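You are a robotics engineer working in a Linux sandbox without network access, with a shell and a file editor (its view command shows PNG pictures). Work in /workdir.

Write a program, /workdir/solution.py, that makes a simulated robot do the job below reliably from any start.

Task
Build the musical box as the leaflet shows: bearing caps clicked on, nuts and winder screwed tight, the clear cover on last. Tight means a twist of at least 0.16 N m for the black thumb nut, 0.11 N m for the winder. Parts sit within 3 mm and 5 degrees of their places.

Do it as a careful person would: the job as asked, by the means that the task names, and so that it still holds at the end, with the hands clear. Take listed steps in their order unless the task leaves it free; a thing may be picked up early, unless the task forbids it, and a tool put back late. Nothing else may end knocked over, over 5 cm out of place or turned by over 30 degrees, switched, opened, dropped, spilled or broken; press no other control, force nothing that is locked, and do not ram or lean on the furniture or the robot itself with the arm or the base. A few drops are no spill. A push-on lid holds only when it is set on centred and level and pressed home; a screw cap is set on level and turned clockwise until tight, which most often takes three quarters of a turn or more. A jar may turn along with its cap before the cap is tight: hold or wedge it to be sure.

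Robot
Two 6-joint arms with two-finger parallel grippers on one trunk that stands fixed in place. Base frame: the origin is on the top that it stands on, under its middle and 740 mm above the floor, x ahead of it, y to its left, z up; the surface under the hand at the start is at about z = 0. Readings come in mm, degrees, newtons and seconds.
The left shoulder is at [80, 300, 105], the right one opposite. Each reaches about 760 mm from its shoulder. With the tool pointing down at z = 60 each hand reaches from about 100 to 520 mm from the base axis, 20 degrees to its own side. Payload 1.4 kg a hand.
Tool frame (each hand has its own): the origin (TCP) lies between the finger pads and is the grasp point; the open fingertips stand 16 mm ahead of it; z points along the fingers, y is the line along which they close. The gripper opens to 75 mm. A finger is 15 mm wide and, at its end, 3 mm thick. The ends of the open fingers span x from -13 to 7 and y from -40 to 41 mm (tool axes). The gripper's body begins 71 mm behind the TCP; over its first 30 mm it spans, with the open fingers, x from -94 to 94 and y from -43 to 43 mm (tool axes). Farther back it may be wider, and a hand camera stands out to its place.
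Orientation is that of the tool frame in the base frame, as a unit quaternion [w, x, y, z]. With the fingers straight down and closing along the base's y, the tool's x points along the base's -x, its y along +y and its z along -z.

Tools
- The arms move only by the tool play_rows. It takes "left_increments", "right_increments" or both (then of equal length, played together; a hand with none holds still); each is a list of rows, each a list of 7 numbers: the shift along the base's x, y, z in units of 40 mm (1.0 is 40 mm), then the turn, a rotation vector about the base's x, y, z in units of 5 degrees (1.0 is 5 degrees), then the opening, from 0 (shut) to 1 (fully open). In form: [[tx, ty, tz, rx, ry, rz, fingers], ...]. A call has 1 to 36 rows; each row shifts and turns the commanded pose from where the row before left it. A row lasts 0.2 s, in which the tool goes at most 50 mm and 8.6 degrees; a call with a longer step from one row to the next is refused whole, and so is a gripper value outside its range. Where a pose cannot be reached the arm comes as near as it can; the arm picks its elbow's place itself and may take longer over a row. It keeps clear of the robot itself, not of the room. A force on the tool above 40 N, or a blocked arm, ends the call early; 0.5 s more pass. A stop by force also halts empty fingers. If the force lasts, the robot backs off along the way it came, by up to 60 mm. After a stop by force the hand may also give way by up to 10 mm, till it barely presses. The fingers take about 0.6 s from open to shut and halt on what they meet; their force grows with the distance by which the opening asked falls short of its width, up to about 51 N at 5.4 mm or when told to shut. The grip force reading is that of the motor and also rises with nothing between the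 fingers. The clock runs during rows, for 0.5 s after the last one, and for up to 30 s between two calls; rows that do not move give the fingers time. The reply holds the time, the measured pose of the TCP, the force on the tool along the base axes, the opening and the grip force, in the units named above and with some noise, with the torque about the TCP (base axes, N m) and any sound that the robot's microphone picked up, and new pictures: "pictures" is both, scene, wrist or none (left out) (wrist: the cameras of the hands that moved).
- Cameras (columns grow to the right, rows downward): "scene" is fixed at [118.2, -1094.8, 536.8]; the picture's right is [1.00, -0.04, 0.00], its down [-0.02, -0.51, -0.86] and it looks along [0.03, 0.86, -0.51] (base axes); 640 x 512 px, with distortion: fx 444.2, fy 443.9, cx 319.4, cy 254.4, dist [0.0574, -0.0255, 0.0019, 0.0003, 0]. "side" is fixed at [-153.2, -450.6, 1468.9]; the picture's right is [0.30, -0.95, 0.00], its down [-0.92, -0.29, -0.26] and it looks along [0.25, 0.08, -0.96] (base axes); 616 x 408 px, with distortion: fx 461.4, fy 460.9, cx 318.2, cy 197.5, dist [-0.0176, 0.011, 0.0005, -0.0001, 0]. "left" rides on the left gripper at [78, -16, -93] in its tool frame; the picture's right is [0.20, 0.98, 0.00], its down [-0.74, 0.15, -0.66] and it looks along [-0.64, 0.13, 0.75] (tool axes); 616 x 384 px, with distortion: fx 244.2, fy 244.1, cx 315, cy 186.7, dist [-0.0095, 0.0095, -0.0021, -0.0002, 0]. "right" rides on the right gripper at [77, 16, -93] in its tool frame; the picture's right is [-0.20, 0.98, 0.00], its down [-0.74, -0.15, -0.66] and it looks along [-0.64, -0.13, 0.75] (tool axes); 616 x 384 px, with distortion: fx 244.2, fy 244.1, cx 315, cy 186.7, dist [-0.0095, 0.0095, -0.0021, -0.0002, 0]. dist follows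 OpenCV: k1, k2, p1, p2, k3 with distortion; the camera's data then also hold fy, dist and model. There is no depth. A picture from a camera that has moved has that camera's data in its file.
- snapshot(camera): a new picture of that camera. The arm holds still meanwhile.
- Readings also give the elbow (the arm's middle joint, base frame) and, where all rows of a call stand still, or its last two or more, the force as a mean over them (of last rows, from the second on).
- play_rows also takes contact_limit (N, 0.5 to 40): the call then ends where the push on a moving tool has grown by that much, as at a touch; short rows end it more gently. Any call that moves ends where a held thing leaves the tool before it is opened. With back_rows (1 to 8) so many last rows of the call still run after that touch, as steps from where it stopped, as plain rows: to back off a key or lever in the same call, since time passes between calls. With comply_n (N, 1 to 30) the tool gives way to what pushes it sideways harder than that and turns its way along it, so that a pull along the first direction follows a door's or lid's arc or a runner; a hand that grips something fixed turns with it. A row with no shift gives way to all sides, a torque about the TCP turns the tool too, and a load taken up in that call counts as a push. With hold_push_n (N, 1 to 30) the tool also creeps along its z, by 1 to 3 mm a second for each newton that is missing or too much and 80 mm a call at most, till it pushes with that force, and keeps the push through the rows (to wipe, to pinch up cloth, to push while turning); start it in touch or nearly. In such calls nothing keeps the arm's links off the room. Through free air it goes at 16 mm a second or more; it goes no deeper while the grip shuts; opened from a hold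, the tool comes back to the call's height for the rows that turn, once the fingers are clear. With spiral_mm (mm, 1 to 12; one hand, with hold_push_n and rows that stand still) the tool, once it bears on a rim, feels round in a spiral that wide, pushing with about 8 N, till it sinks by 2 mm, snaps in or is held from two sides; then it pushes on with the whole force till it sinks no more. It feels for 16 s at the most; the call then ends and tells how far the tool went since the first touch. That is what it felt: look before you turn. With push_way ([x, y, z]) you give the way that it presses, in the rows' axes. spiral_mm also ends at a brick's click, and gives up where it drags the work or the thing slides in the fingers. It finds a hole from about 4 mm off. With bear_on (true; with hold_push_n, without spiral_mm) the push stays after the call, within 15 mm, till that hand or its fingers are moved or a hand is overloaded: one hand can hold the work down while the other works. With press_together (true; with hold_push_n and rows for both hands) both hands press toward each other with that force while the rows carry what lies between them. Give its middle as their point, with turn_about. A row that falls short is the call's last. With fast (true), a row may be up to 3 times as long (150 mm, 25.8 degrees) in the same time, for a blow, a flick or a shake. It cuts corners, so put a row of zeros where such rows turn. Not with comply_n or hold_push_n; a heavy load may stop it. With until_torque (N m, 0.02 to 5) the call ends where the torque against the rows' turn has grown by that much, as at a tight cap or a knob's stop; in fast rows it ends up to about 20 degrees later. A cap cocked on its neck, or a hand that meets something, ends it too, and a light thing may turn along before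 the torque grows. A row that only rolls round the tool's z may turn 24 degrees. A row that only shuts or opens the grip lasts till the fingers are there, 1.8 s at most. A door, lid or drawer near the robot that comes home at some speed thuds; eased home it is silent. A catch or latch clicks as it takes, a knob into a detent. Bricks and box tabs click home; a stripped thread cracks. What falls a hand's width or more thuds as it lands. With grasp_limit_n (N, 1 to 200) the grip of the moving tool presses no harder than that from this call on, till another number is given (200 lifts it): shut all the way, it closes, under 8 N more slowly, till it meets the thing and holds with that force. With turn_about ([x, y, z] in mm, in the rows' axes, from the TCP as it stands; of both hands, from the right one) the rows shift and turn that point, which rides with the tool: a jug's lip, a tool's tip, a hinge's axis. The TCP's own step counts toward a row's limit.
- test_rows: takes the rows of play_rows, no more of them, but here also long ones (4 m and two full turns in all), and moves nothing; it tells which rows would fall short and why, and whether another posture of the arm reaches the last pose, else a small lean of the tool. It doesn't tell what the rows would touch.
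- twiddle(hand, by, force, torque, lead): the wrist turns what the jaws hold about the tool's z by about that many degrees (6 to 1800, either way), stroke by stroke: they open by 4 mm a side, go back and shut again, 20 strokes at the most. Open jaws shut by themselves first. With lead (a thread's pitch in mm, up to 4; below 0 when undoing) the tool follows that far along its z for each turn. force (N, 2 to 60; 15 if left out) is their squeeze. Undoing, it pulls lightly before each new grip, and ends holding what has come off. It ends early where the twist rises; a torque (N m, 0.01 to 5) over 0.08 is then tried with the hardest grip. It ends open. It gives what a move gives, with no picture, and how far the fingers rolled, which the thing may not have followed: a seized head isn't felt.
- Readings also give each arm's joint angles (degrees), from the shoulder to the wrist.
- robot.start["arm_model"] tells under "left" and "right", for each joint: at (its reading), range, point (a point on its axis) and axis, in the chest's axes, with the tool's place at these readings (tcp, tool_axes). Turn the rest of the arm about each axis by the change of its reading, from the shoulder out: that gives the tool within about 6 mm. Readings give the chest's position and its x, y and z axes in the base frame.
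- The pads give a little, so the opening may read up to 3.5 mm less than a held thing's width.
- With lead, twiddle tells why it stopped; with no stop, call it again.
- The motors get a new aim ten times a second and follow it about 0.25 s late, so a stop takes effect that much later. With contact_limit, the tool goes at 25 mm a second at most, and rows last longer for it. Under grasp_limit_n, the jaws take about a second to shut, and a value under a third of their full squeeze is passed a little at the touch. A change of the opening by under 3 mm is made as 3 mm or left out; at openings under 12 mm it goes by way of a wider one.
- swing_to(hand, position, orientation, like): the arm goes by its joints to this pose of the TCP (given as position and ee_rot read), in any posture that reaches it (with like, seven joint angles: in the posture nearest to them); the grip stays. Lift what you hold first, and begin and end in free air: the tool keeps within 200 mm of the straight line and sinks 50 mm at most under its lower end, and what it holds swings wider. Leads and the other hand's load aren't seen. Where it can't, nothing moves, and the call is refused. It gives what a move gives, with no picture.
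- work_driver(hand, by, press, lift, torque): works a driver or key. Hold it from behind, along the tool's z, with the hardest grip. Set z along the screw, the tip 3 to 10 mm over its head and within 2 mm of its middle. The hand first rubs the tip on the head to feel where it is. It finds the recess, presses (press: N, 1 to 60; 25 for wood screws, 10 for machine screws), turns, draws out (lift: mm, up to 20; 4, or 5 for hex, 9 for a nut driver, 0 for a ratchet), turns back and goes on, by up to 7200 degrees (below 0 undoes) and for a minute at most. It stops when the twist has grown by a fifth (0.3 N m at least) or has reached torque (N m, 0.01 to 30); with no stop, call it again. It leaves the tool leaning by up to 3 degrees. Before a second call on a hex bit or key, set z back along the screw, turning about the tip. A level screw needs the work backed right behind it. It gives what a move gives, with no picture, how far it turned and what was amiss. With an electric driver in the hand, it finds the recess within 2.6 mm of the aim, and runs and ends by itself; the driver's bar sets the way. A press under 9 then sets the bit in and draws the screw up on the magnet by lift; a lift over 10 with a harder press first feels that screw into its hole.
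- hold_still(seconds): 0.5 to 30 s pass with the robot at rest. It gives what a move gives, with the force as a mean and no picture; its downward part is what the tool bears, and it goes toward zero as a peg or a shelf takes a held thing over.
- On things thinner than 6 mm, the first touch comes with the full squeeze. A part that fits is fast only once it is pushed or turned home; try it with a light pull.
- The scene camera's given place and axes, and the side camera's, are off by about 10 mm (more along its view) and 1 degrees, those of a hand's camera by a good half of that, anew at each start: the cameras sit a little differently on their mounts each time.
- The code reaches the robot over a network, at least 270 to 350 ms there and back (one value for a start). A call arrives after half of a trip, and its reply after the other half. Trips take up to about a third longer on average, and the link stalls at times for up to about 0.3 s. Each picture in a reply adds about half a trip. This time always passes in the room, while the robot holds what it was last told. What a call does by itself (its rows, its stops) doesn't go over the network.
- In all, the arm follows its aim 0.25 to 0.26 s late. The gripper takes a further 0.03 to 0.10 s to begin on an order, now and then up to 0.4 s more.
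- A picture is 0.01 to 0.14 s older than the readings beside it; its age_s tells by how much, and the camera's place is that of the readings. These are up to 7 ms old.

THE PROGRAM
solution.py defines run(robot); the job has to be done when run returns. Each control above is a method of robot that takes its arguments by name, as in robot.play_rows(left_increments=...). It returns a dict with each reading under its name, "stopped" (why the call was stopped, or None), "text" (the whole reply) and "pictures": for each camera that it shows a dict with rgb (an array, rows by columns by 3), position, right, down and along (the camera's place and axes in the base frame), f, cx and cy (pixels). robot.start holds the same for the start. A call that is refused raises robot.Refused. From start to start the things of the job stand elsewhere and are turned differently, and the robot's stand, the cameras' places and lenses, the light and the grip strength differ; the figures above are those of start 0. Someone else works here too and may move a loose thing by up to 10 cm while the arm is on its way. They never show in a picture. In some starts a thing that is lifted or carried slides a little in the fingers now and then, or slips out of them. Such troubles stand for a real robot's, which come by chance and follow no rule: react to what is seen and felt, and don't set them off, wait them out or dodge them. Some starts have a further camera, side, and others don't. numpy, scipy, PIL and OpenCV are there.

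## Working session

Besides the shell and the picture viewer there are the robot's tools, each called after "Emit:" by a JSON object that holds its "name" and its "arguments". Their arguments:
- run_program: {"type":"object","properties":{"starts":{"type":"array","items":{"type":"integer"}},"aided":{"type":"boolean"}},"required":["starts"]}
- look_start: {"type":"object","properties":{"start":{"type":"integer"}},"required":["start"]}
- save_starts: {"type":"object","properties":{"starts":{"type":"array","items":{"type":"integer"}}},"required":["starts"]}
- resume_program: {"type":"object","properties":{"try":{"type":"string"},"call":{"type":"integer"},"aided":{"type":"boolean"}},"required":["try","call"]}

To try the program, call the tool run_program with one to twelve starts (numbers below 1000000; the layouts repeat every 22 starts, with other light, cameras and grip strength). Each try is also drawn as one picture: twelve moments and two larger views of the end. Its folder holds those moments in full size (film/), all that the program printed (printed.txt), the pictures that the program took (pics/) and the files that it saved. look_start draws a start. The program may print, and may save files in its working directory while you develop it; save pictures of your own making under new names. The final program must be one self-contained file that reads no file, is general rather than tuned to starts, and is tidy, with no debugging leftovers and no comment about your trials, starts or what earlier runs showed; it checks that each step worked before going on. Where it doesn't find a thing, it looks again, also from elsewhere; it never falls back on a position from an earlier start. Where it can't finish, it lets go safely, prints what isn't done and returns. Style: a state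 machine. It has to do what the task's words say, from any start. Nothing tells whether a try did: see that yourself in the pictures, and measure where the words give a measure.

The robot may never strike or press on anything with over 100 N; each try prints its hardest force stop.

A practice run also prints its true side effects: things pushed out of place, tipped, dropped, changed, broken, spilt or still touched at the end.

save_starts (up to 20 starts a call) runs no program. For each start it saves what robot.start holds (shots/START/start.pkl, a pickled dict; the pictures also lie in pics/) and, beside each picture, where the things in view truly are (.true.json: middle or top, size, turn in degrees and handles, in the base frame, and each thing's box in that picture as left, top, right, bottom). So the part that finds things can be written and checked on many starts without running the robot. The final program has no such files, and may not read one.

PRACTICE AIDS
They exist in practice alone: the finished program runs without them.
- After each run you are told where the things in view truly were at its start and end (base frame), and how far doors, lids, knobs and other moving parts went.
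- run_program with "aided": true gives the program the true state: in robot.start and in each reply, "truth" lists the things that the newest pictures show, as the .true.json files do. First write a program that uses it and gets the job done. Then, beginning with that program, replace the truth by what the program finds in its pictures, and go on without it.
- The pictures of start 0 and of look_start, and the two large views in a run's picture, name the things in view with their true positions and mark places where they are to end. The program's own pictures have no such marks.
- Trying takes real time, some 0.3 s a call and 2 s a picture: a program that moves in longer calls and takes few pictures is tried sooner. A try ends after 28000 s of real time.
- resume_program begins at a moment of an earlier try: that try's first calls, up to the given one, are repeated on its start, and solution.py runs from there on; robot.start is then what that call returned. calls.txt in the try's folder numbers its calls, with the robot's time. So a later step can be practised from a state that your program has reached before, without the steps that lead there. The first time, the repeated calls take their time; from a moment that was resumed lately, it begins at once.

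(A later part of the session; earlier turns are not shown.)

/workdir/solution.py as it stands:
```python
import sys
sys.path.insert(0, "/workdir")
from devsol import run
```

```bash
cd /workdir && cat src/h_*.py src/i_*.py
```

```text
# ---------------------------------------------------------------- finding things

SIGHT = 430.0


class Stencil:
    """Points inside a thing as it lies, by their colours, and points just beside it: a quick test of many places."""

    def __init__(self, shape, colours, rest, yaws, step):
        self.rest, self.yaws, self.step, self.radius = rest, yaws, step, shape.radius
        self.thin, count = "wire" in colours, 48 if shape.radius > 100 else 22
        random, corners = np.random.default_rng(0), apply(rest, shape.corners)
        self.top = corners[:, 2].max()
        heights = np.linspace(0, self.top, 12)[:, None]
        inside = {colour: [] for colour in colours}
        for k, solid in enumerate(shape.solids):
            if shape.colours[k] in inside:
                points = random.uniform(solid.min(0), np.minimum(solid.max(0), (999, 999, 100)), (4000, 3))
                points = points[shape.distances(points)[:, k] < 0][:math.ceil(6 * np.prod(np.sort(np.ptp(solid, axis=0))[1:]) / step ** 2)]
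                above = shape.distances((points[:, None] + heights[1:] * rest[2, :3]).reshape(-1, 3))[:, :len(shape.solids)] < 0
                inside[shape.colours[k]].extend(points[~np.delete(above, k, 1).reshape(len(points), -1).any(1)])
        self.inside = {channel_of(colour): apply(rest, random.permutation(points)[:count]) for colour, points in inside.items()}
        self.middle = np.vstack(list(self.inside.values()))[:, 2].mean()
        points = random.uniform(corners.min(0) - 3 * step, corners.max(0) + 3 * step, (900, 3)) * (1, 1, 0)
        gaps = shape.distance(apply(inv(rest), points[:, None] + heights * Z).reshape(-1, 3)).reshape(900, 12).min(1) / step - self.thin
        self.beside = points[(gaps > 0.7) & (gaps < 2)][:count]

    def best(self, picture, camera, clear, region):
        """The likeliest poses in a picture, with their scores.

        clear marks the pixels that show nothing known; region tells which places come into question."""
        view, eye = inv(camera), camera[:3, 3]
        along = np.arange(-SIGHT, SIGHT, self.step)
        places = np.stack(np.meshgrid(along + eye[0], along + eye[1], [0.0]), -1).reshape(-1, 3)
        places = places[(np.linalg.norm(places - eye, axis=1) < SIGHT + self.radius / 2) & region(places)]
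        middles = apply(view, places + self.middle * Z)
        places, uv = (v[middles[:, 2] > 30] for v in (places, picture.pixels(middles)))
        level, wide = (int(np.clip(math.log2(size / 2), 0, 6)) for size in (self.step * (1 + 2 * self.thin), self.radius))
        tint = np.max([picture.read(uv, channel, wide) for channel in self.inside], 0)
        places = places[picture.inside(uv, -self.radius) & (tint > 0.03 - 0.02 * self.thin)]

        def share(points, channels, unseen, gain=1):
            uv = picture.pixels(apply(view, points))
            at = np.clip(np.rint(uv).astype(int), 0, (picture.width - 1, picture.height - 1))
            shown = picture.inside(uv, 0) & clear[at[..., 1], at[..., 0]]
            value = np.minimum(1, gain * np.max([picture.read(uv, channel, level) for channel in channels], 0))
            return np.where(shown, value, 0.3 * unseen).sum(1) / np.where(shown, 1, 0.3).sum(1)

        score, yaws, gain = np.zeros(len(places)), np.zeros(len(places)), 4 if self.thin else 1
        for yaw in self.yaws:
            R = about(2, yaw)
            own = np.prod([share(places[:, None] + points @ R.T, [channel], 0, gain) for channel, points in self.inside.items()], 0)
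            own **= 1 / len(self.inside)
            index = np.nonzero(own > np.maximum(score, 0.1))[0]
            beside = places[index, None] + self.beside @ R.T
            beside[..., 2] = self.top * ((places[index] - eye) @ R @ self.beside.T > 0)
            own = own[index] * (1 - share(beside, self.inside, 0.5, gain)) * (0.4 + 0.6 * share(beside, [channel_of("table")], 0.5))
            better = own > score[index]
            score[index[better]], yaws[index[better]] = own[better], yaw
        found = []
        while len(found) < 4 and score.max(initial=0) > 0.05:
            i = np.argmax(score)
            found.append((float(score[i]), flat(*places[i], yaws[i]) @ self.rest))
            score[np.linalg.norm(places - places[i], axis=1) < min(self.radius, 60)] = 0
        return found


class Looks:
    """How to find one kind of thing.

    alike are turns at which it looks much the same from afar, heights tells how unsure its height is, least is the merit it needs."""

    def __init__(self, shape, colours, rests, yaws, step, alike=(), heights=0.0, least=0.25):
        self.shape, self.step, self.alike, self.least = shape, step, (0, *alike), least
        self.spread = variance(60, 60, *((heights, 1.5, 1.5) if heights else (0.3, 0.3, 0.3)), 7)
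        self.stencils = [Stencil(shape, colours, rest, yaws, step) for rest in rests]


UPRIGHT = [np.eye(4)]
LOOKS = {"base": Looks(BASE, ["walnut", "brass"], UPRIGHT, range(0, 180, 10), 12, [180]),
         "leaflet": Looks(LEAFLET, ["steel"], UPRIGHT, range(-60, 61, 10), 16, least=0.15),
         "cover": Looks(COVER, ["wire"], UPRIGHT, range(0, 180, 6), 8, least=0.17),
         "comb": Looks(COMB, ["steel"], [shift(z=10)], range(0, 180, 15), 8, [180], 7),
         "bar": Looks(BAR, ["copper"], [shift(z=10)], range(0, 180, 10), 6, [], 7),
         "cylinder": Looks(CYLINDER, ["brass"], [shift(z=17.5)], range(0, 180, 10), 7, [180], 2.5),
         "barrel": Looks(BARREL, ["blue"], UPRIGHT, [0], 4),
         "comb rest": Looks(COMB_REST, ["pine"], UPRIGHT, range(0, 90, 10), 7, [90], least=0.17),
         "cylinder rest": Looks(CYLINDER_REST, ["pine"], UPRIGHT, range(0, 180, 10), 7, least=0.2),
         "brake": Looks(BRAKE, ["red", "brass"], UPRIGHT, range(0, 180, 15), 3, least=0.2),
         "wheel": Looks(WHEEL, ["white"], UPRIGHT, [0], 3),
         "nut": Looks(NUT, ["black"], UPRIGHT, [0], 3),
         "winder": Looks(WINDER, ["steel"], [WINDER_LYING], range(0, 360, 24), 3, [120, 240]),
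         "cap": Looks(CAP, ["steel"], [CAP_LYING], range(0, 360, 20), 2.5)}


def lying_at(camera, seen, shape, like):
    """The pose that lies as the pose like does, in the line of sight and the turn of a shape seen by a camera."""
    T, eye = camera @ seen, camera[:3, 3]
    R = about(2, spin_of(T[:3, :3] @ like[:3, :3].T)[2]) @ like[:3, :3]
    anchor = shape.centre * (shape.radius < 100)
    ray = apply(T, anchor) - eye
    return pose(R, eye + ray * (apply(like, anchor)[2] - eye[2]) / ray[2] - R @ anchor)


def coincide(shape, T, other, place):
    """Whether two placed shapes claim the same spot."""
    distance = np.linalg.norm(apply(T, shape.centre) - apply(place, other.centre))
    return distance < (shape.radius if shape is other else 10) or separation(shape, T, other, place) < -5


class Finder:
    """Looks for things in pictures and enters them in the belief."""

    def __init__(self, belief):
        self.belief = belief

    def merit(self, picture, body, fit, on_table=True):
        """How well a fit explains the picture, 0 to 1."""
        if fit.share < 0.15 or fit.support < 0.15:
            return 0.0
        inside, ends, table = likeness(picture, body.shape, fit.T, self.belief.blockers(picture, body))
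        doubt = math.exp(-max(0.0, fit.surprise - 3) / 3) * (min(1.0, table / 0.12) if on_table else 1)
        return fit.support * inside * ends * min(1.0, 0.5 + fit.share) * doubt

    def rate(self, body, picture, T):
        """Settles a guess on a picture. Returns its merit and the pose."""
        looks, best = LOOKS[body.name], (0.0, T)
        for pinned in (0.6 * looks.step, 0.3 * looks.step):
            self.belief.put(body, T, looks.spread)
            fit = self.belief.measure(picture, body, pinned)
            T, merit = lying_at(self.belief.camera(picture), fit.T, body.shape, T), self.merit(picture, body, fit)
            best = (merit, T) if merit > best[0] else best
            if not 0.04 < merit < 0.4:
                break
        body.T = None
        return best

    def enter(self, body, T, first, pictures, merit):
        """Enters a body that was found in one picture, unless something else is there, and measures it in the others."""
        belief = self.belief
        if merit < LOOKS[body.name].least or any(
                other.T is not None and other.holder is None and coincide(body.shape, T, other.shape, belief.where(other))
                for other in belief.bodies):
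            return
        belief.put(body, T, LOOKS[body.name].spread)
        for picture in sorted(pictures, key=lambda picture: np.abs(picture.joints - first.joints).max()):
            if body.name != "leaflet" and np.linalg.norm(belief.camera(picture)[:3, 3] - body.T[:3, 3]) < SIGHT + body.shape.radius:
                fit = belief.measure(picture, body, 1.0 if picture is first else None)
                if self.merit(picture, body, fit) > 0.6 * merit:
                    belief.learn(fit)

    def try_at(self, body, T, pictures):
        """Looks for a body at one pose."""
        views = sorted(((inv(self.belief.camera(picture)) @ T, picture) for picture in pictures), key=lambda view: np.linalg.norm(view[0][:3, 3]))
        rated = [(*self.rate(body, picture, T), picture) for seen, picture in views[:4] if Outline(picture, body.shape, seen, ()).share > 0.4]
        if rated:
            merit, T, picture = max(rated, key=lambda entry: entry[0])
            self.enter(body, T, picture, pictures, merit)

    def find(self, bodies, pictures, region):
        """Looks for those of the bodies whose places aren't known. The best fit takes a place first."""
        missing, rated = [body for body in bodies if body.T is None], []
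        clear = [self.belief.unexplained(picture) for picture in pictures] if missing else []
        for body in {body.name: body for body in missing}.values():
            looks, count = LOOKS[body.name], sum(other.name == body.name for other in missing)
            guesses = [(score, picture, T) for picture, mask in zip(pictures, clear) for stencil in looks.stencils
                       for score, T in stencil.best(picture, self.belief.camera(picture), mask, region)]
            good, sure, tries = [], [], 6 + 4 * count
            for _, picture, guess in sorted(guesses, key=lambda guess: -guess[0]):
                middle = apply(guess, body.shape.centre)
                if tries and len(sure) < count and all(np.linalg.norm(middle - place) > body.shape.radius for place in sure):
                    turned = [shift(*middle) @ turn(2, angle) @ shift(*-middle) @ guess for angle in looks.alike]
                    fits, tries = [(*self.rate(body, picture, T), body.name, picture) for T in turned], tries - 1
                    rated += fits
                    if max(fit[0] for fit in fits) > looks.least + 0.15:
                        (sure if any(np.linalg.norm(middle - place) < body.shape.radius for place in good) else good).append(middle)
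        for merit, T, name, picture in sorted(rated, key=lambda entry: -entry[0]):
            body = next((body for body in missing if body.name == name and body.T is None), None)
            if body is not None:
                self.enter(body, T, picture, pictures, merit)


class Table:
    """Where the table top has been seen bare."""

    CELL, CORNER, CELLS = 8.0, np.array([-100.0, -760.0]), (90, 150)

    def __init__(self, belief):
        self.belief, self.bare = belief, np.zeros(self.CELLS, np.uint8)
        self.points = np.c_[np.indices(self.CELLS).reshape(2, -1).T * self.CELL + self.CORNER, np.zeros(self.bare.size)]

    def note(self, picture):
        points = apply(inv(self.belief.camera(picture)), self.points)
        uv = picture.pixels(points)
        shown = np.nonzero((points[:, 2] > 30) & (np.linalg.norm(points, axis=1) < SIGHT) & picture.inside(uv))[0]
        self.bare.flat[shown[picture.read(uv[shown], channel_of("table")) > 0.6]] = 1

    def at(self, grid, points):
        index = np.clip(np.rint((points[..., :2] - self.CORNER) / self.CELL).astype(int), 0, np.subtract(self.CELLS, 1))
        return grid[index[..., 0], index[..., 1]]

    def holds(self, points):
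        """Which of the points lie over the table."""
        broad, top = cv2.morphologyEx(self.bare, cv2.MORPH_OPEN, np.ones((5, 5), np.uint8)), np.zeros_like(self.bare)
        if broad.any():
            cv2.fillConvexPoly(top, cv2.convexHull(cv2.findNonZero(broad)), 1)
        return self.at(cv2.dilate(top, np.ones((3, 3), np.uint8)), points) > 0

    def room(self, obstacles):
        """For each cell, how far it is from all but bare table."""
        free = cv2.morphologyEx(self.bare, cv2.MORPH_CLOSE, np.ones((2, 2), np.uint8), borderValue=0)
        for shape, T in obstacles:
            free.flat[np.min([shape.distance(apply(inv(T), self.points + z * Z)) for z in (2, 8, 16)], 0) < self.CELL / 2] = 0
        return cv2.distanceTransform(np.pad(free, 1), cv2.DIST_L2, 5)[1:-1, 1:-1] * self.CELL


class Clues:
    """Where a picture shows a lost part's colours though nothing known accounts for them, and where it shows other colours."""

    def __init__(self, picture, camera, known, colours):
        self.picture, self.view = picture, inv(camera)
        uv = np.moveaxis(np.mgrid[:picture.height:2, :picture.width:2][::-1], 0, -1)
        rays, depth, solid = picture.rays(uv).reshape(*uv.shape[:2], 3), np.full(uv.shape[:2], np.inf, np.float32), np.zeros(uv.shape[:2], int)
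        for k, (shape, T) in enumerate(known, 1):
            at = np.nonzero(picture.silhouette(shape, T)[::2, ::2])
            depths = depths_along(rays[at], shape, T)
            solid[at] = np.where(depths.min(1) < depth[at], 100 * k + depths.argmin(1), solid[at])
            depth[at] = np.minimum(depths.min(1), depth[at])
        self.depth, self.news, self.lack = self.spread_out(depth, cv2.erode), {}, {}
        for colour in colours:
            shown, usual = np.float32(picture.colour[..., COLOURS.index(colour)] / 127), np.zeros_like(depth)
            for k in np.unique(solid[solid > 0]):
                usual[solid == k] = np.percentile(shown[::2, ::2][solid == k], 85)
            self.news[colour], self.lack[colour] = np.maximum(0, shown - self.spread_out(usual, cv2.dilate)), 1 - shown

    def spread_out(self, coarse, how):
        return cv2.resize(how(coarse, np.ones((3, 3), np.uint8)), self.picture.rgb.shape[1::-1], interpolation=cv2.INTER_NEAREST)


# ---------------------------------------------------------------- keeping track of things

ON_TABLE = variance(4, 4, 0.2, 0.3, 0.3, 5)
IN_HAND = variance(1.0, 0.3, 0.5, 1.0, 1.5, 1.0)
SLIDING = variance(0.6, 0.05, 0.6, 0.2, 1.5, 0.2)
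SLID = variance(4, 0.3, 4, 2, 12, 8)
ON_BASE = variance(0.7, 0.7, 5, 2.5, 2.5, 4)


class Eyes(Finder):
    """Keeps the belief in step with what the hands' cameras show."""

    def __init__(self, belief):
        super().__init__(belief)
        self.table = Table(belief)

    def look(self, arm):
        picture = arm.picture()
        self.table.note(picture)
        return picture

    def see_base(self, picture):
        belief = self.belief
        fit = belief.measure(picture, belief.base)
        if fit.share > 0.1 and (fit.support < 0.45 or fit.surprise > 4):
            belief.doubt(picture.arm)
            fit = belief.measure(picture, belief.base)
        seen = fit.share > 0.1 and fit.support > 0.42
        if seen:
            belief.learn(fit)
        return seen

    def see_load(self, picture, body):
        """Measures how a body sits in the fingers, where it may have slid."""
        belief = self.belief
        belief.loosen(body, SLIDING)
        fit, wide = belief.measure(picture, body), belief.measure(picture, body, spread=SLID)
        if wide.support > fit.support + 0.08:
            belief.loosen(body, SLID)
            fit = wide
        seen = fit.share > 0.15 and fit.support > 0.38
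        if seen:
            belief.learn(fit)
            self.check_ends(picture, body)
        return seen

    def see_lying(self, picture, body, least=0.6):
        """Measures a body where it is believed to lie. Tells if it is there."""
        fit = self.belief.measure(picture, body)
        seen = self.merit(picture, body, fit, on_table=False) > least * LOOKS[body.name].least
        if seen:
            self.belief.learn(fit)
        return seen

    def see_around(self, picture, body):
        """Measures the loose things next to a body."""
        for other in self.belief.bodies:
            if (other.name != "leaflet" and other not in (body, self.belief.base) and other.T is not None
                    and other.holder is None and other.seat is None and separation(body.shape, body.T, other.shape, other.T, 60) < 60):
                self.belief.loosen(other, ON_TABLE / 4)
                self.see_lying(picture, other, 0.9)

    def watch(self, picture, body):
        """Measures the body that is about to be taken, and looks for it if it isn't there."""
        if not self.see_lying(picture, body):
            was, body.T = body.T[:3, 3], None
            self.find([body], [picture], lambda places: np.linalg.norm(places - was, axis=1) < 150)
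            raise Setback("it is not where it was")
        self.check_ends(picture, body)

    def check_ends(self, picture, body):
        """Makes sure that the cylinder's gear is at the end where it is believed to be."""
        if body.name == "cylinder":
            T, others = self.belief.expect(picture, body)[0], self.belief.blockers(picture, body)
            here, there = (likeness(picture, CYLINDER, T @ shift(x) @ twin, others, ["black"])[0] for x, twin in zip((0, -4), HALF))
            if there > here + 0.25:
                self.belief.put(body, body.T @ HALF[1], IN_HAND * 9 if body.holder else ON_TABLE, body.holder)
                raise Setback("its gear is at the other end")

    def inspect(self, picture, body):
        """Where a body that was set on the base is seen to be, in the base's frame; None if it doesn't show there."""
        self.see_base(picture)
        fit = self.belief.measure(picture, body, spread=ON_BASE)
        colour = likeness(picture, body.shape, fit.T, self.belief.blockers(picture, body))[0]
        return body.seat @ twist(fit.move) if fit.share > 0.15 and fit.support > 0.4 and colour > 0.25 else None
```

```bash
cd /workdir && cat src/j_*.py
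```

```text
# ---------------------------------------------------------------- handling

TOUCH, CLICK_FORCES, SNUG = 5.0, (14, 25, 37), 0.08


class Hands:
    """What the two arms can do with the parts. aim is the arm and the tool's pose of the latest attempt."""

    def __init__(self, belief, eyes, room):
        self.belief, self.eyes, self.room, self.aim = belief, eyes, room, None

    def move(self, arm, posture, **options):
        arm.follow(self.room.way(arm, posture), **options)

    def park(self, arm):
        if np.abs(arm.joints - PARKED).max() > 5:
            self.move(arm, PARKED, rest=0)

    def travel(self, arm, T, alone=True):
        """Takes the tool to T through free air. Returns the picture from there."""
        if alone:
            self.park(self.room.other(arm))
        posture = self.belief.reading_for(arm, T)
        if leeway(posture) < 1:
            raise Setback("the arm does not reach there")
        self.move(arm, posture, look=True)
        return self.eyes.look(arm)

    def creep(self, arm, T):
        """Takes the tool straight on to T, where nothing should be in the way. Returns the picture from there."""
        arm.glide(T, 5, contact_limit=TOUCH + 3, look=True)
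        return self.eyes.look(arm)

    def lift(self, arm, height=HOVER):
        arm.glide(raised(arm.tool, height), look=True)
        return self.eyes.look(arm)

    @staticmethod
    def align(arm, T, tolerance):
        """Works the joints' friction off, till the pads are in line with T."""
        for _ in range(3):
            if np.linalg.norm(apply(inv(T) @ arm.tool, PAD)[:2] - PAD[:2]) < tolerance:
                return
            arm.glide(T)

    def close_on(self, arm, body, leg):
        """Shuts the fingers; they draw the body into their middle, and leave it its other offsets."""
        off = twist_of(inv(arm.tool) @ self.belief.where(body) @ leg.twin @ leg.grip.tool)
        arm.grip(0)
        if not arm.holds(leg.grip.width):
            raise Setback("the fingers did not close on it")
        self.belief.put(body, twist(off * (1, 0, 1, 0, 1, 0)) @ inv(leg.grip.tool), IN_HAND, arm)
        arm.load, arm.grasp = body, leg.grip

    @staticmethod
    def let_go(arm, by=7.0):
        arm.load = None
        arm.grip(arm.gap + by, rest=2)

    def take(self, body, leg):
        arm, eyes = leg.arm, self.eyes

        def at(height):
            return raised(body.T @ leg.twin @ leg.grip.tool, height)

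        self.aim, arm.opening = (arm, at(0)), leg.grip.opening
        picture = self.travel(arm, at(HOVER))
        self.belief.loosen(body, ON_TABLE)
        eyes.watch(picture, body)
        eyes.see_around(picture, body)
        if Bulk(arm, at(0), arm.opening).clearance(self.room.obstacles(body)) < self.room.margin - 1.5:
            raise Setback("there is no room for the fingers")
        floor = lowest(at(0), fingertips(arm.opening))[2]
        above = min(HOVER - 8, apply(body.T, body.shape.corners)[:, 2].max() + 5 - floor)
        arm.glide(at(above), look=True)
        eyes.watch(eyes.look(arm), body)
        self.align(arm, at(above - 1), 1.2)
        if floor < 4.5:
            self.feel_table(arm, at(-floor - 7))
            eyes.watch(eyes.look(arm), body)
        if arm.probe(at(0), 5, contact_limit=TOUCH) and arm.tool[2, 3] > at(2.5)[2, 3]:
            raise Setback("the fingers met something on their way down")
        self.close_on(arm, body, leg)
        eyes.see_load(self.lift(arm, HOVER if floor < 25 else 1.5 * HOVER), body)

    def feel_table(self, arm, T):
        touched = arm.probe(T, 4, contact_limit=TOUCH, look=True)
        tip = lowest(arm.tool, fingertips(arm.gap))
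        if touched and tip[2] > 5:
            raise Setback("the fingers met something on their way down")
        if touched:
            self.belief.feel(arm, tip, 0)

    def set_down(self, body, leg):
        arm, belief = body.holder, self.belief

        def at(height):
            return raised(leg.release @ inv(body.T), height)

        self.aim = (arm, at(0))
        self.eyes.see_load(self.travel(arm, at(20)), body)
        arm.glide(at(4), 10)
        arm.probe(at(-8), 2, contact_limit=TOUCH - 1)
        off = belief.where(body)[:3, 3] - leg.release[:3, 3]
        if off[2] > 3:
            raise Setback("something is in the way of putting it down")
        belief.put(body, shift(*off[:2]) @ leg.rest, ON_TABLE)
        self.let_go(arm, 11)
        self.eyes.watch(self.lift(arm), body)

    def hand_over(self, body):
        giver, belief = body.holder, self.belief
        place, leg = meeting(self.room, giver, body, inv(body.T)) or (None, None)
        if leg is None:
            raise Setback("the hands can't meet")
        taker = leg.arm

        def at(back):
            return belief.where(body) @ leg.twin @ leg.grip.tool @ shift(z=-back)

        self.eyes.see_load(self.travel(giver, place @ inv(body.T)), body)
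        taker.opening = leg.grip.opening
        picture = self.travel(taker, at(STAND_OFF), alone=False)
        held = body.T
        try:
            belief.loosen(body, variance(4, 4, 4, 3, 3, 3))
            self.eyes.see_lying(picture, body)
            if not self.eyes.see_lying(self.creep(taker, at(18)), body):
                raise Setback("the other hand does not see it")
            self.align(taker, at(16), 0.8)
            taker.glide(at(0), 4, contact_limit=TOUCH)
            self.close_on(taker, body, leg)
        except Setback:
            taker.grip(leg.grip.opening)
            taker.glide(taker.tool @ shift(z=-STAND_OFF))
            belief.put(body, held, IN_HAND, giver)
            raise
        self.let_go(giver)
        giver.glide(giver.tool @ shift(z=-STAND_OFF))
        self.park(giver)
        self.eyes.see_load(self.eyes.look(taker), body)

    def insert(self, body, step, leg):
        """Brings the held body down into its place and lets it go there."""
        arm, belief, eyes = body.holder, self.belief, self.eyes
        seat = inv(belief.base.T) @ leg.rest

        def at(height):
            return raised(belief.base.T @ seat @ inv(body.T), height)

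        def left():
            return (belief.where(body) - belief.base.T @ seat)[2, 3]

        def room_at(height):
            return Bulk(arm, at(height), arm.gap + 5).clearance(self.room.obstacles(), least=2)

        def check(picture):
            eyes.see_load(picture, body)
            eyes.see_base(picture)

        self.aim = (arm, at(step.drop))
        check(self.travel(arm, at(step.over)))
        if room_at(step.drop) < self.room.margin - 2.5:
            raise Setback("the hand has no room there")
        check(self.creep(arm, at(step.entry + 5)))
        self.align(arm, at(step.entry + 3), 0.5)
        bottom = next((height for height in np.arange(step.drop) if room_at(height) > 0.5), step.drop)
        bottom = bottom if bottom > 6 else -3
        inside, enough = max(bottom, step.entry - 5), step.drop + 2.6
        caught = arm.probe(at(inside), 2, contact_limit=TOUCH + 1) and left() > inside + 2.2
        for _ in range(3):
            if caught:
                before = left()
                arm.play(rest=2, hold_push_n=TOUCH + 1, spiral_mm=3, push_way=[0, 0, -1])
                if left() > before - 1.5:
                    break
            if left() > max(bottom, 0) + 1.5:
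                caught = arm.probe(raised(arm.tool, bottom - left()), 3, contact_limit=TOUCH + 1)
            if left() < enough:
                break
        if left() > enough:
            raise Setback("it does not go in")
        if step.clicks:
            self.push_home(arm, step)
        belief.seat(body, raised(seat, left()) if step.thread else seat)
        self.let_go(arm)

    @staticmethod
    def push_home(arm, step):
        """Pushes down, and harder and harder on a part that has yet to click."""
        for force in CLICK_FORCES if step.clicks else (2 * TOUCH,):
            if not (step.clicks and arm.clicks):
                arm.probe(raised(arm.tool, -step.drop - 8 - force / 2), 2, contact_limit=force)

    def press(self, body, step):
        """Presses a part that stands proud down with the fingertips."""
        body.T = self.belief.where(body)
        leg = next(picks(self.room, body, KINDS[body.name].twins, KINDS[body.name].presses), None)
        if leg is None:
            raise Setback("no hand can press it down")
        arm = leg.arm

        def at(height):
            return raised(self.belief.where(body) @ leg.twin @ leg.grip.tool, height)

        self.aim, arm.opening = (arm, at(0)), leg.grip.opening
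        self.eyes.see_base(self.travel(arm, at(HOVER)))
        arm.glide(at(step.drop + 5))
        self.align(arm, at(step.drop + 4), 0.8)
        self.push_home(arm, step)
        return arm

    def screw(self, body, step):
        """Turns a part down its thread, stroke by stroke, till two slow strokes in a row meet its full twist."""
        belief, thread = self.belief, step.thread
        arm, grip, low, high = self.room.stroke(body, belief.base.T @ step.seat)
        height, yaw = body.seat[2, 3] - step.seat[2, 3], bearing(body.seat[:, 0])

        def at(turned, above):
            return raised(belief.base.T @ step.seat @ turn(2, turned) @ grip.tool, above)

        def swing(start, end, per_row, sinking):
            yaws = np.linspace(start, end, math.ceil(abs(end - start) / per_row + 1e-6) + 1)[1:]
            return [arm.reading_for(at(y, height - sinking * (0.5 + (start - y) / 360 * thread.pitch))) for y in yaws]

        yaw = high - (high - yaw) % thread.period
        self.aim, arm.opening = (arm, at(yaw, height)), grip.opening
        self.eyes.see_base(self.travel(arm, at(yaw, height + HOVER)))
        self.eyes.see_base(self.creep(arm, at(yaw, height + 13)))
        self.align(arm, at(yaw, height + 12), 0.8)
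        arm.glide(at(yaw, height), 5, contact_limit=TOUCH)
        arm.grip(0)
        origin, stops = None, 0
        for _ in range(30):
            if not arm.holds(grip.width):
                raise Setback("the fingers did not close on it")
            stroke = swing(yaw, max(low, yaw - 80), 2.5, True) if stops else swing(yaw, low, 7.5, True)
            stopped = arm.play(stroke, origin=origin, until_torque=thread.torque if stops else SNUG, then=grip.opening)
            reached = high + 20 - (high + 20 - bearing((inv(at(0, 0) @ inv(grip.tool)) @ arm.tool @ inv(grip.tool))[:, 0])) % 360
            height = max(-0.5, height - (yaw - reached) / 360 * thread.pitch)
            body.seat, stops = raised(step.seat @ turn(2, reached), height), stops + 1 if stopped else 0
            if stopped:
                arm.grip(grip.opening)
                if "torque" not in stopped:
                    raise Setback("the hand met something while turning it")
            if stops == 3:
                return arm
            yaw = high - (high - reached) % thread.period
            back = swing(reached, yaw, 22, False)
            if arm.play(back, 2, origin=None if stopped else stroke[-1], then=0, fast=True):
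                raise Setback("the hand met something while turning back")
            origin = back[-1]
        raise Setback("it does not get tight")

    def back_off(self, arm):
        """Gets an arm clear after a setback; it keeps what it still holds."""
        if arm.load is not None and not arm.holds(arm.grasp.width):
            arm.load.T, arm.load.holder, arm.load = None, None, None
            self.aim = (arm, arm.tool)
        bulk = Bulk(arm, arm.tool, arm.gap, arm.load)
        if min(bulk.height(), bulk.clearance(self.room.obstacles())) < 15:
            if arm.load is None and arm.opening == 0:
                self.let_go(arm, 12)
            arm.probe(raised(arm.tool, HOVER), 8)
```

```bash
cd /workdir && cat src/k_*.py; cat devhook.py; cat mk.sh
```

```text
# ---------------------------------------------------------------- the job

SWEEPS = {"right": [polar(azimuth, 140, 170) for azimuth in (-100, -50, 0, 50, 100)] + [polar(azimuth, 330, 135) for azimuth in (70, 40, 5, -35)],
          "left": [polar(azimuth, 190, 170) for azimuth in (45, 85)]}
LARGE, MOST_SETBACKS = ("cover", "comb", "bar", "cylinder", "barrel"), 10

State = enum.Enum("State", "SURVEY CALIBRATE NEXT_STEP LOCATE PLAN GRASP HAND_OVER SET_DOWN INSERT SCREW PRESS VERIFY RECOVER FINISH DONE")


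class Job:
    """The state machine. Each state is a method that returns the next state; a setback leads to RECOVER."""

    def __init__(self, robot):
        self.belief = belief = Belief()
        self.arms = [Arm(name, robot, belief) for name in ("right", "left")]
        self.eyes = Eyes(belief)
        self.room = Room(belief, self.arms, self.eyes.table)
        self.hands = Hands(belief, self.eyes, self.room)
        belief.base = belief.add("base", BASE)
        self.leaflet, self.comb_rest, self.cylinder_rest = (belief.add(name, LOOKS[name].shape) for name in ("leaflet", "comb rest", "cylinder rest"))
        self.parts = [belief.add(step.name, KINDS[step.name].shape) for step in STEPS]
        self.steps, self.calibrated, self.setbacks, self.trouble = list(STEPS), False, 0, None
        self.part = self.leg = self.arm = self.origin = None
        self.fastened = self.pressed = False

    def run(self, state=State.SURVEY):
        while state is not State.DONE:
            try:
                state = getattr(self, state.name.lower())()
            except Setback as setback:
                self.trouble, self.setbacks, state = setback, self.setbacks + 1, State.RECOVER

    @property
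    def step(self):
        return self.steps[0]

    # ---- looking round

    def sweep(self, arm, shifted=0):
        """Pictures of the table from an arm's side; each further sweep takes them from other places."""
        self.hands.park(self.room.other(arm))
        pictures, arm.opening = [], 0.0
        for posture in SWEEPS[arm.name]:
            self.hands.move(arm, posture + np.array([-9 * (shifted % 3), 0, 0, 0, 0, 20 * (-1) ** shifted]) * (shifted > 0), look=True)
            pictures.append(self.eyes.look(arm))
        return pictures

    def among_parts(self, places):
        """Which of some places are those where the kit's parts may lie."""
        base = self.belief.base.T
        return self.eyes.table.holds(places) & (places[:, 1] < base[1, 3] + 130) & (places[:, 0] < base[0, 3] + 250)

    def find_parts(self, pictures):
        """Looks for the large things first, as they hide the small ones."""
        self.eyes.find([part for part in self.parts if part.name in LARGE], pictures, self.among_parts)
        comb, cylinder = (next(part.T for part in self.parts if part.name == name) for name in ("comb", "cylinder"))
        for rest, T, offset in ((self.comb_rest, comb, 20), (self.cylinder_rest, cylinder, 0)):
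            if rest.T is None and T is not None:
                self.eyes.try_at(rest, flat(*apply(T, (offset, 0, 0))[:2], 0, bearing(T[:, 0])), pictures)
        self.eyes.find([self.comb_rest, self.cylinder_rest], pictures, self.among_parts)
        self.eyes.find(self.parts, pictures, self.among_parts)

    def survey(self):
        belief, eyes = self.belief, self.eyes
        for arm in self.arms:
            if arm.gap > FULL_GAP - 2:
                belief.see_fingers(arm.picture())
        pictures = [picture for arm in self.arms[::-1] for picture in self.sweep(arm, self.setbacks)]
        eyes.find([belief.base], pictures, lambda places: places[:, 0] > -60)
        if belief.base.T is None:
            raise Setback("the base is not to be seen")
        for picture in pictures:
            eyes.table.note(picture)
        eyes.find([self.leaflet], pictures, lambda places: places[:, 0] > belief.base.T[0, 3] + 200)
        self.find_parts(pictures)
        if self.leaflet.T is None:
            edge = max(apply(body.T, body.shape.corners)[:, 0].max() for body in belief.bodies if body.T is not None)
            belief.put(self.leaflet, shift(edge + 15, belief.base.T[1, 3] - 200), ON_TABLE)
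        self.leaflet.shape = LEAFLET_WALL
        self.room.fixtures.append((NEIGHBOURS, shift(*belief.base.T[:2, 3])))
        return State.CALIBRATE

    def calibrate(self):
        """Each arm looks at the base with its wrist turned in several ways, which tells how far off its readings are."""
        for arm in self.arms:
            seen = 0
            for y, roll in ((-45, -70), (45, -20), (-45, 30), (45, 75), (0, -45), (0, 50)):
                T = self.room.viewpoint(arm, apply(self.belief.base.T, (-10, y * arm.side, 40)), 100, roll) if seen < 4 else None
                if T is not None:
                    picture = self.hands.travel(arm, T)
                    seen += self.eyes.see_base(picture)
                    self.eyes.find([part for part in self.parts if part.name == "cover"], [picture], self.among_parts)
        self.calibrated = True
        return State.NEXT_STEP

    # ---- one step of the leaflet

    def next_step(self):
        self.part, self.setbacks, self.room.margin = None, 0, 1.0
        self.room.mishaps.clear()
        return State.LOCATE if self.steps else State.FINISH

    def locate(self):
        """Chooses the part for the step, and looks for it if its place isn't known."""
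        loose = [part for part in self.parts if part.name == self.step.name and part.seat is None]
        if self.part is not None and self.part.T is None:
            self.search(self.part)
        known = [part for part in loose if part.T is not None]
        if not known:
            for arm in self.arms:
                self.eyes.find(self.parts, self.sweep(arm, 1 + self.setbacks), self.among_parts)
                if any(part.T is not None for part in loose):
                    return State.LOCATE
            raise Setback("it is not to be found")
        self.part = known[self.setbacks // 3 % len(known)]
        return State.PLAN

    def search(self, part):
        """Looks for a lost part round the place where the hand last was."""
        arm, T = self.hands.aim or (self.arms[0], self.arms[0].tool)
        for distance, roll in ((130, 0), (200, 50), (200, -50)):
            view = self.room.viewpoint(arm, T[:3, 3] * (1, 1, 0), distance, roll)
            if part.T is None and view is not None:
                self.eyes.find([part], [self.hands.travel(arm, view)], self.among_parts)

    def plan(self):
        part, holder = self.part, self.part.holder
        try:
            if part.name == "winder" and holder and not holder.grasp.fitting:
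                return State.HAND_OVER
            if part.name == "winder" and not holder and part.T[2, 2] < 0.7:
                self.leg = pick_to_pass(self.room, part)
            else:
                self.leg = Route(self.room, part, self.step).legs[0]
        except Setback:
            self.room.margin -= 0.6
            if holder:
                self.hands.set_down(part, way_back(self.room, part, self.origin))
            raise
        return State.GRASP if not holder else State.INSERT if self.leg.last else State.SET_DOWN

    def grasp(self):
        self.origin = self.part.T
        self.hands.take(self.part, self.leg)
        return State.PLAN

    def hand_over(self):
        self.hands.hand_over(self.part)
        return State.PLAN

    def set_down(self):
        self.hands.set_down(self.part, self.leg)
        return State.PLAN

    def insert(self):
        self.arm, self.fastened, self.pressed = self.part.holder, False, False
        self.arm.clicks = 0
        self.hands.insert(self.part, self.step, self.leg)
        self.hands.lift(self.arm)
        self.fastened = self.arm.clicks > 0
        return self.fastening() or State.VERIFY

    def fastening(self):
        """The state that a part in its place has yet to go through, if any."""
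        return None if self.fastened else State.SCREW if self.step.thread else State.PRESS if self.step.clicks else None

    def screw(self):
        self.arm = self.hands.screw(self.part, self.step)
        self.fastened = True
        self.hands.lift(self.arm)
        return State.VERIFY

    def press(self):
        for arm in self.arms:
            arm.clicks = 0
        self.arm = self.hands.press(self.part, self.step)
        self.fastened |= self.arm.clicks > 0 or self.pressed
        self.pressed = True
        self.hands.lift(self.arm)
        return State.VERIFY

    def verify(self):
        """Looks, if need be from several sides, whether the part sits as the leaflet shows it."""
        part, step, belief, amiss = self.part, self.step, self.belief, []
        for roll in (None, 0, 60, -60, 30):
            view = self.arm.tool if roll is None else self.room.viewpoint(self.arm, belief.where(part)[:3, 3], 45 + step.over, roll)
            if view is not None:
                seen = self.eyes.inspect(self.eyes.look(self.arm) if roll is None else self.hands.travel(self.arm, view), part)
                if seen is not None and self.sits(seen):
                    if self.fastening():
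                        raise Setback("it is not fast yet")
                    belief.seat(part, shift(*step.seat[:3, 3] - part.seat[:3, 3]) @ part.seat)
                    self.steps.pop(0)
                    return State.NEXT_STEP
                amiss += [] if seen is None else [seen]
                if len(amiss) == 3:
                    break
        self.trouble, self.setbacks = "it does not sit in its place", self.setbacks + 1
        if amiss and self.setbacks <= MOST_SETBACKS and (step.thread or KINDS[part.name].presses):
            return State.SCREW if step.thread else State.PRESS
        belief.put(part, belief.base.T @ (amiss[-1] if amiss else part.seat), ON_BASE)
        return State.RECOVER

    def sits(self, seen):
        off, axis = seen[:3, 3] - self.step.seat[:3, 3], X if self.step.name == "cylinder" else Z
        return np.linalg.norm(off[:2]) < 2.5 and abs(off[2]) < 3 and angle_between(seen[:3, :3] @ axis, self.step.seat[:3, :3] @ axis) < 5

    # ---- when something goes wrong, and at the end

    def recover(self):
        if self.hands.aim is not None:
            self.room.mishaps.append(self.hands.aim)
        if self.setbacks > MOST_SETBACKS:
            return State.FINISH
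        for arm in self.arms:
            self.hands.back_off(arm)
        if not self.calibrated:
            return State.SURVEY if self.leaflet.shape is LEAFLET else State.CALIBRATE
        if self.part is not None and self.part.seat is not None:
            return self.fastening() or State.VERIFY
        return State.PLAN if self.part is not None and self.part.holder else State.LOCATE

    def finish(self):
        """Puts down what a hand still holds, takes both hands away and tells how things stand."""
        for arm in self.arms:
            try:
                self.hands.back_off(arm)
                if arm.load is not None:
                    self.hands.set_down(arm.load, way_back(self.room, arm.load, self.origin))
                self.hands.park(arm)
            except Setback as setback:
                print(f"The {arm.name} arm could not get clear: {setback}.")
        if self.steps:
            print(f"Not done: {', '.join(step.name for step in self.steps)}. Stopped at the {self.step.name}: {self.trouble}.")
        else:
            print("The musical box is built.")
        return State.DONE


def run(robot):
    Job(robot).run()


# ---- development hooks
import os, pickle, time, sys, json, glob, resource, traceback, io
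np.set_printoptions(precision=2, suppress=True, linewidth=220)
DEV = dict(calls=0, shown=0, quiet=0, last={})
def log(*a):
    with open('log.txt', 'a') as f: print(*a, file=f)
def show(picture, body, fit, tag=''):
    B = picture.arm.belief
    uv = picture.pixels(apply(fit.T, body.shape.corners)); c = (uv.max(0) + uv.min(0)) / 2; r = float(np.clip((uv.max(0) - uv.min(0)).max() * .75, 45, 260)); sc = 200 / r
    A = np.array([[sc, 0, 200 - sc * c[0]], [0, sc, 200 - sc * c[1]]])
    im = cv2.warpAffine(picture.rgb[:, :, ::-1], A, (400, 400), flags=cv2.INTER_CUBIC); im = ((im / 255.) ** .8 * 255).astype(np.uint8)
    for u, v in Outline(picture, body.shape, fit.T, B.blockers(picture, body)).uv @ A[:, :2].T + A[:, 2]: cv2.circle(im, (int(u + .5), int(v + .5)), 0, (255, 0, 255), -1)
    DEV['shown'] += 1; name = '%03d_%02d_%s' % (DEV['calls'], DEV['shown'] % 100, body.name.replace(' ', '_'))
    cv2.putText(im, name + ' %.2f' % fit.support + tag, (4, 14), 0, .5, (0, 255, 255), 1); os.makedirs('fit', exist_ok=True); cv2.imwrite('fit/' + name + '.jpg', im, [1, 90])
class Recorder:
    def __init__(s, robot): s.r = robot; s.start = robot.start; s.Refused = robot.Refused
    def __getstate__(s): return {}
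    def __getattr__(s, name):
        if name.startswith('__'): raise AttributeError(name)
        def call(**k):
            r = getattr(s.r, name)(**k); DEV['calls'] += 1
            if name == 'test_rows':
                if 'short' in r['text']: log('#%d test' % DEV['calls'], len(list(k.values())[0]), r['text'][:200])
                return r
            os.makedirs('rec', exist_ok=True); q = dict(r)
            q['pictures'] = {h: {**p, 'rgb': cv2.imencode('.png', np.asarray(p['rgb']))[1]} for h, p in (r.get('pictures') or {}).items()}
            pickle.dump((name, k, q), open('rec/%04d.pkl' % DEV['calls'], 'wb'))
            h = k.get('hand') or ('left' if 'left_increments' in k else 'right'); rows = k.get(h + '_increments')
            o = {a: b for a, b in k.items() if 'increments' not in a}
            if h + '_position' in r:
                tot = np.sum(rows, 0)[:6] * [40, 40, 40, 5, 5, 5] if rows else ''
                extra = [l for l in r['text'].split('\n') if l and not l.startswith(('t:', 'left_', 'right_', 'chest', 'left joints', 'right joints', 'truth'))]
                log('#%d t%.0f %s n%d' % (DEV['calls'], r['t'], h[0], len(rows or ())), np.round(tot, 1) if rows else '', ' '.join('%s=%s' % (a[:5], b) for a, b in o.items()), '-> p', r[h + '_position'], 'F', r[h + '_ft_force'], 'M', r[h + '_torque'], 'gap', r[h + '_finger_gap'], r[h + '_grasp_force'], ('STOP ' + str(r['stopped'])[11:90]) if r['stopped'] else '', ' | '.join(l for l in extra if not l.startswith('stopped in row'))[:400])
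            DEV['last'] = r
            return r
        return call
def wrap_method(cls, name, make):
    setattr(cls, name, make(getattr(cls, name)))
def _quiet(f):
    def g(self, *a, **k):
        DEV['quiet'] += 1; t = time.process_time(); before = [b for b in self.belief.bodies if b.T is None]
        try: return f(self, *a, **k)
        finally:
            DEV['quiet'] -= 1
            for b in before:
                if b.T is not None: log('  FOUND', b.name, b.T[:3, 3], 'yaw %.0f' % bearing(b.T[:, 0]), 'merit %.2f' % DEV.get('merits', {}).get(id(b), 0))
            if time.process_time() - t > 1: log('  find took %.0f s' % (time.process_time() - t))
    return g
for _n in ('find', 'try_at'): wrap_method(Finder, _n, _quiet)
def _enter(f):
    def g(self, body, T, first, pictures, merit):
        DEV.setdefault('merits', {})[id(body)] = merit
        return f(self, body, T, first, pictures, merit)
    return g
wrap_method(Finder, 'enter', _enter)
def _measure(f):
    def g(self, picture, body, pinned=None, spread=None):
        fit = f(self, picture, body, pinned, spread)
        if not DEV['quiet'] and not DEV.get('mock'):
            lk = likeness(picture, body.shape, fit.T, self.blockers(picture, body)) if body.name != 'base' and spread is not SLID else ()
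            log('   ', 'wide' if spread is SLID else 'insp' if spread is not None else 'meas', body.name, 'sup %.2f share %.2f surp %.1f' % (fit.support, fit.share, fit.surprise), np.array(lk), fit.move)
            if spread is not SLID: show(picture, body, fit)
        return fit
    return g
wrap_method(Belief, 'measure', _measure)
def _feel(f):
    def g(self, arm, point, height, *a): log('    feel', point, height); return f(self, arm, point, height, *a)
    return g
wrap_method(Belief, 'feel', _feel)
def _fingers(f):
    def g(self, picture): r = f(self, picture); log('fingers', picture.arm.name, r); return r
    return g
wrap_method(Belief, 'see_fingers', _fingers)
def _play(f):
    def g(self, *a, **k):
        try: return f(self, *a, **k)
        finally:
            job = DEV.get('job')
            if job and self.load is not None and self.load.holder is self and job.steps and DEV.get('state') == 'insert':
                B = job.belief; T = inv(B.base.T) @ B.where(self.load); S = job.step.seat; ax = 0 if job.step.name == 'cylinder' else 2
                if np.linalg.norm(T[:2, 3] - S[:2, 3]) < 10: log('      off', T[:3, 3] - S[:3, 3], 'tilt %.1f' % angle_between(T[:3, ax], S[:3, ax]))
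    return g
wrap_method(Arm, 'play', _play)
def _sits(f):
    def g(self, seen):
        r = f(self, seen); ax = 0 if self.step.name == 'cylinder' else 2
        log('    SITS', r, seen[:3, 3] - self.step.seat[:3, 3], 'tilt %.1f' % angle_between(seen[:3, ax], self.step.seat[:3, ax])); return r
    return g
wrap_method(Job, 'sits', _sits)
def _statics():
    out = {'S' + k: v for k, v in globals().items() if isinstance(v, (Shape, Kind))}
    out.update({'T%d' % i: s for i, s in enumerate(STEPS)})
    for k, kind in KINDS.items(): out.update({'G%s%d' % (k, i): g for i, g in enumerate(kind.grips)})
    return out
class _P(pickle.Pickler):
    ids = {id(v): k for k, v in _statics().items()}
    def persistent_id(self, o): return self.ids.get(id(o))
class _U(pickle.Unpickler):
    def persistent_load(self, k): return _statics().get(k)
def mark(job, state):
    os.makedirs('marks', exist_ok=True); keep = [a.reply for a in job.arms]
    for a in job.arms: a.reply = {k: v for k, v in a.reply.items() if k != 'pictures'}
    _P(open('marks/%04d_%s.pkl' % (DEV['calls'], state), 'wb')).dump(job)
    for a, r in zip(job.arms, keep): a.reply = r
def load_mark(path): return _U(open(path, 'rb')).load()
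def _state(name):
    def make(f):
        def g(self):
            DEV['job'], DEV['state'] = self, name; t = time.process_time()
            log('== %s %s  [call %d, setbacks %d, cpu %.0f, rss %d]' % (name.upper(), self.steps[0].name if self.steps else '', DEV['calls'], self.setbacks, t, resource.getrusage(0).ru_maxrss / 1024))
            if not DEV.get('mock'): mark(self, name)
            try: r = f(self)
            except Setback as e:
                log('!! SETBACK', e, '@', ' < '.join(x.name for x in traceback.extract_tb(e.__traceback__)[::-1] if x.name != 'g')); print('setback at call', DEV['calls'], name, self.steps[0].name if self.steps else '', e); raise
            if name == 'plan' and r is not State.HAND_OVER:
                l = self.leg; K = KINDS[self.part.name].grips
                log('   leg', l.arm.name, K.index(l.grip) if l.grip in K else '*', 'last' if l.last else l.rest[:3, 3] if l.rest is not None else '', 'part at', self.belief.where(self.part)[:3, 3], 'cpu %.1f' % (time.process_time() - t))
            return r
        return g
    return make
for _s in State:
    if _s is not State.DONE: wrap_method(Job, _s.name.lower(), _state(_s.name.lower()))
def run(robot):
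    cfg = json.load(open('/workdir/dev.json')); start = os.getcwd().split('start')[-1].split('_')[0]; rec = Recorder(robot)
    if cfg.get('resume') and robot.start['t'] > 0:
        path = cfg['resume'][start]; job = load_mark('/workdir/runs/' + path); name = os.path.basename(path)[:-4]; DEV['calls'] = int(name[:4])
        for a in job.arms: a.robot = rec; a.note(robot.start)
        exec(cfg.get('patch', ''), globals(), dict(job=job))
        return job.run(State[name[5:].upper()])
    os.makedirs('rec', exist_ok=True); pickle.dump(robot.start, open('rec/start.pkl', 'wb')); job = Job(rec)
    if start in cfg.get('subsets', {}): job.steps = [STEPS[i] for i in cfg['subsets'][start]]
    job.run()
#!/bin/sh
cat src/[a-y]_*.py "$@" > devsol.py
printf 'import sys\nsys.path.insert(0, "/workdir")\nfrom devsol import run\n' > solution.py
```

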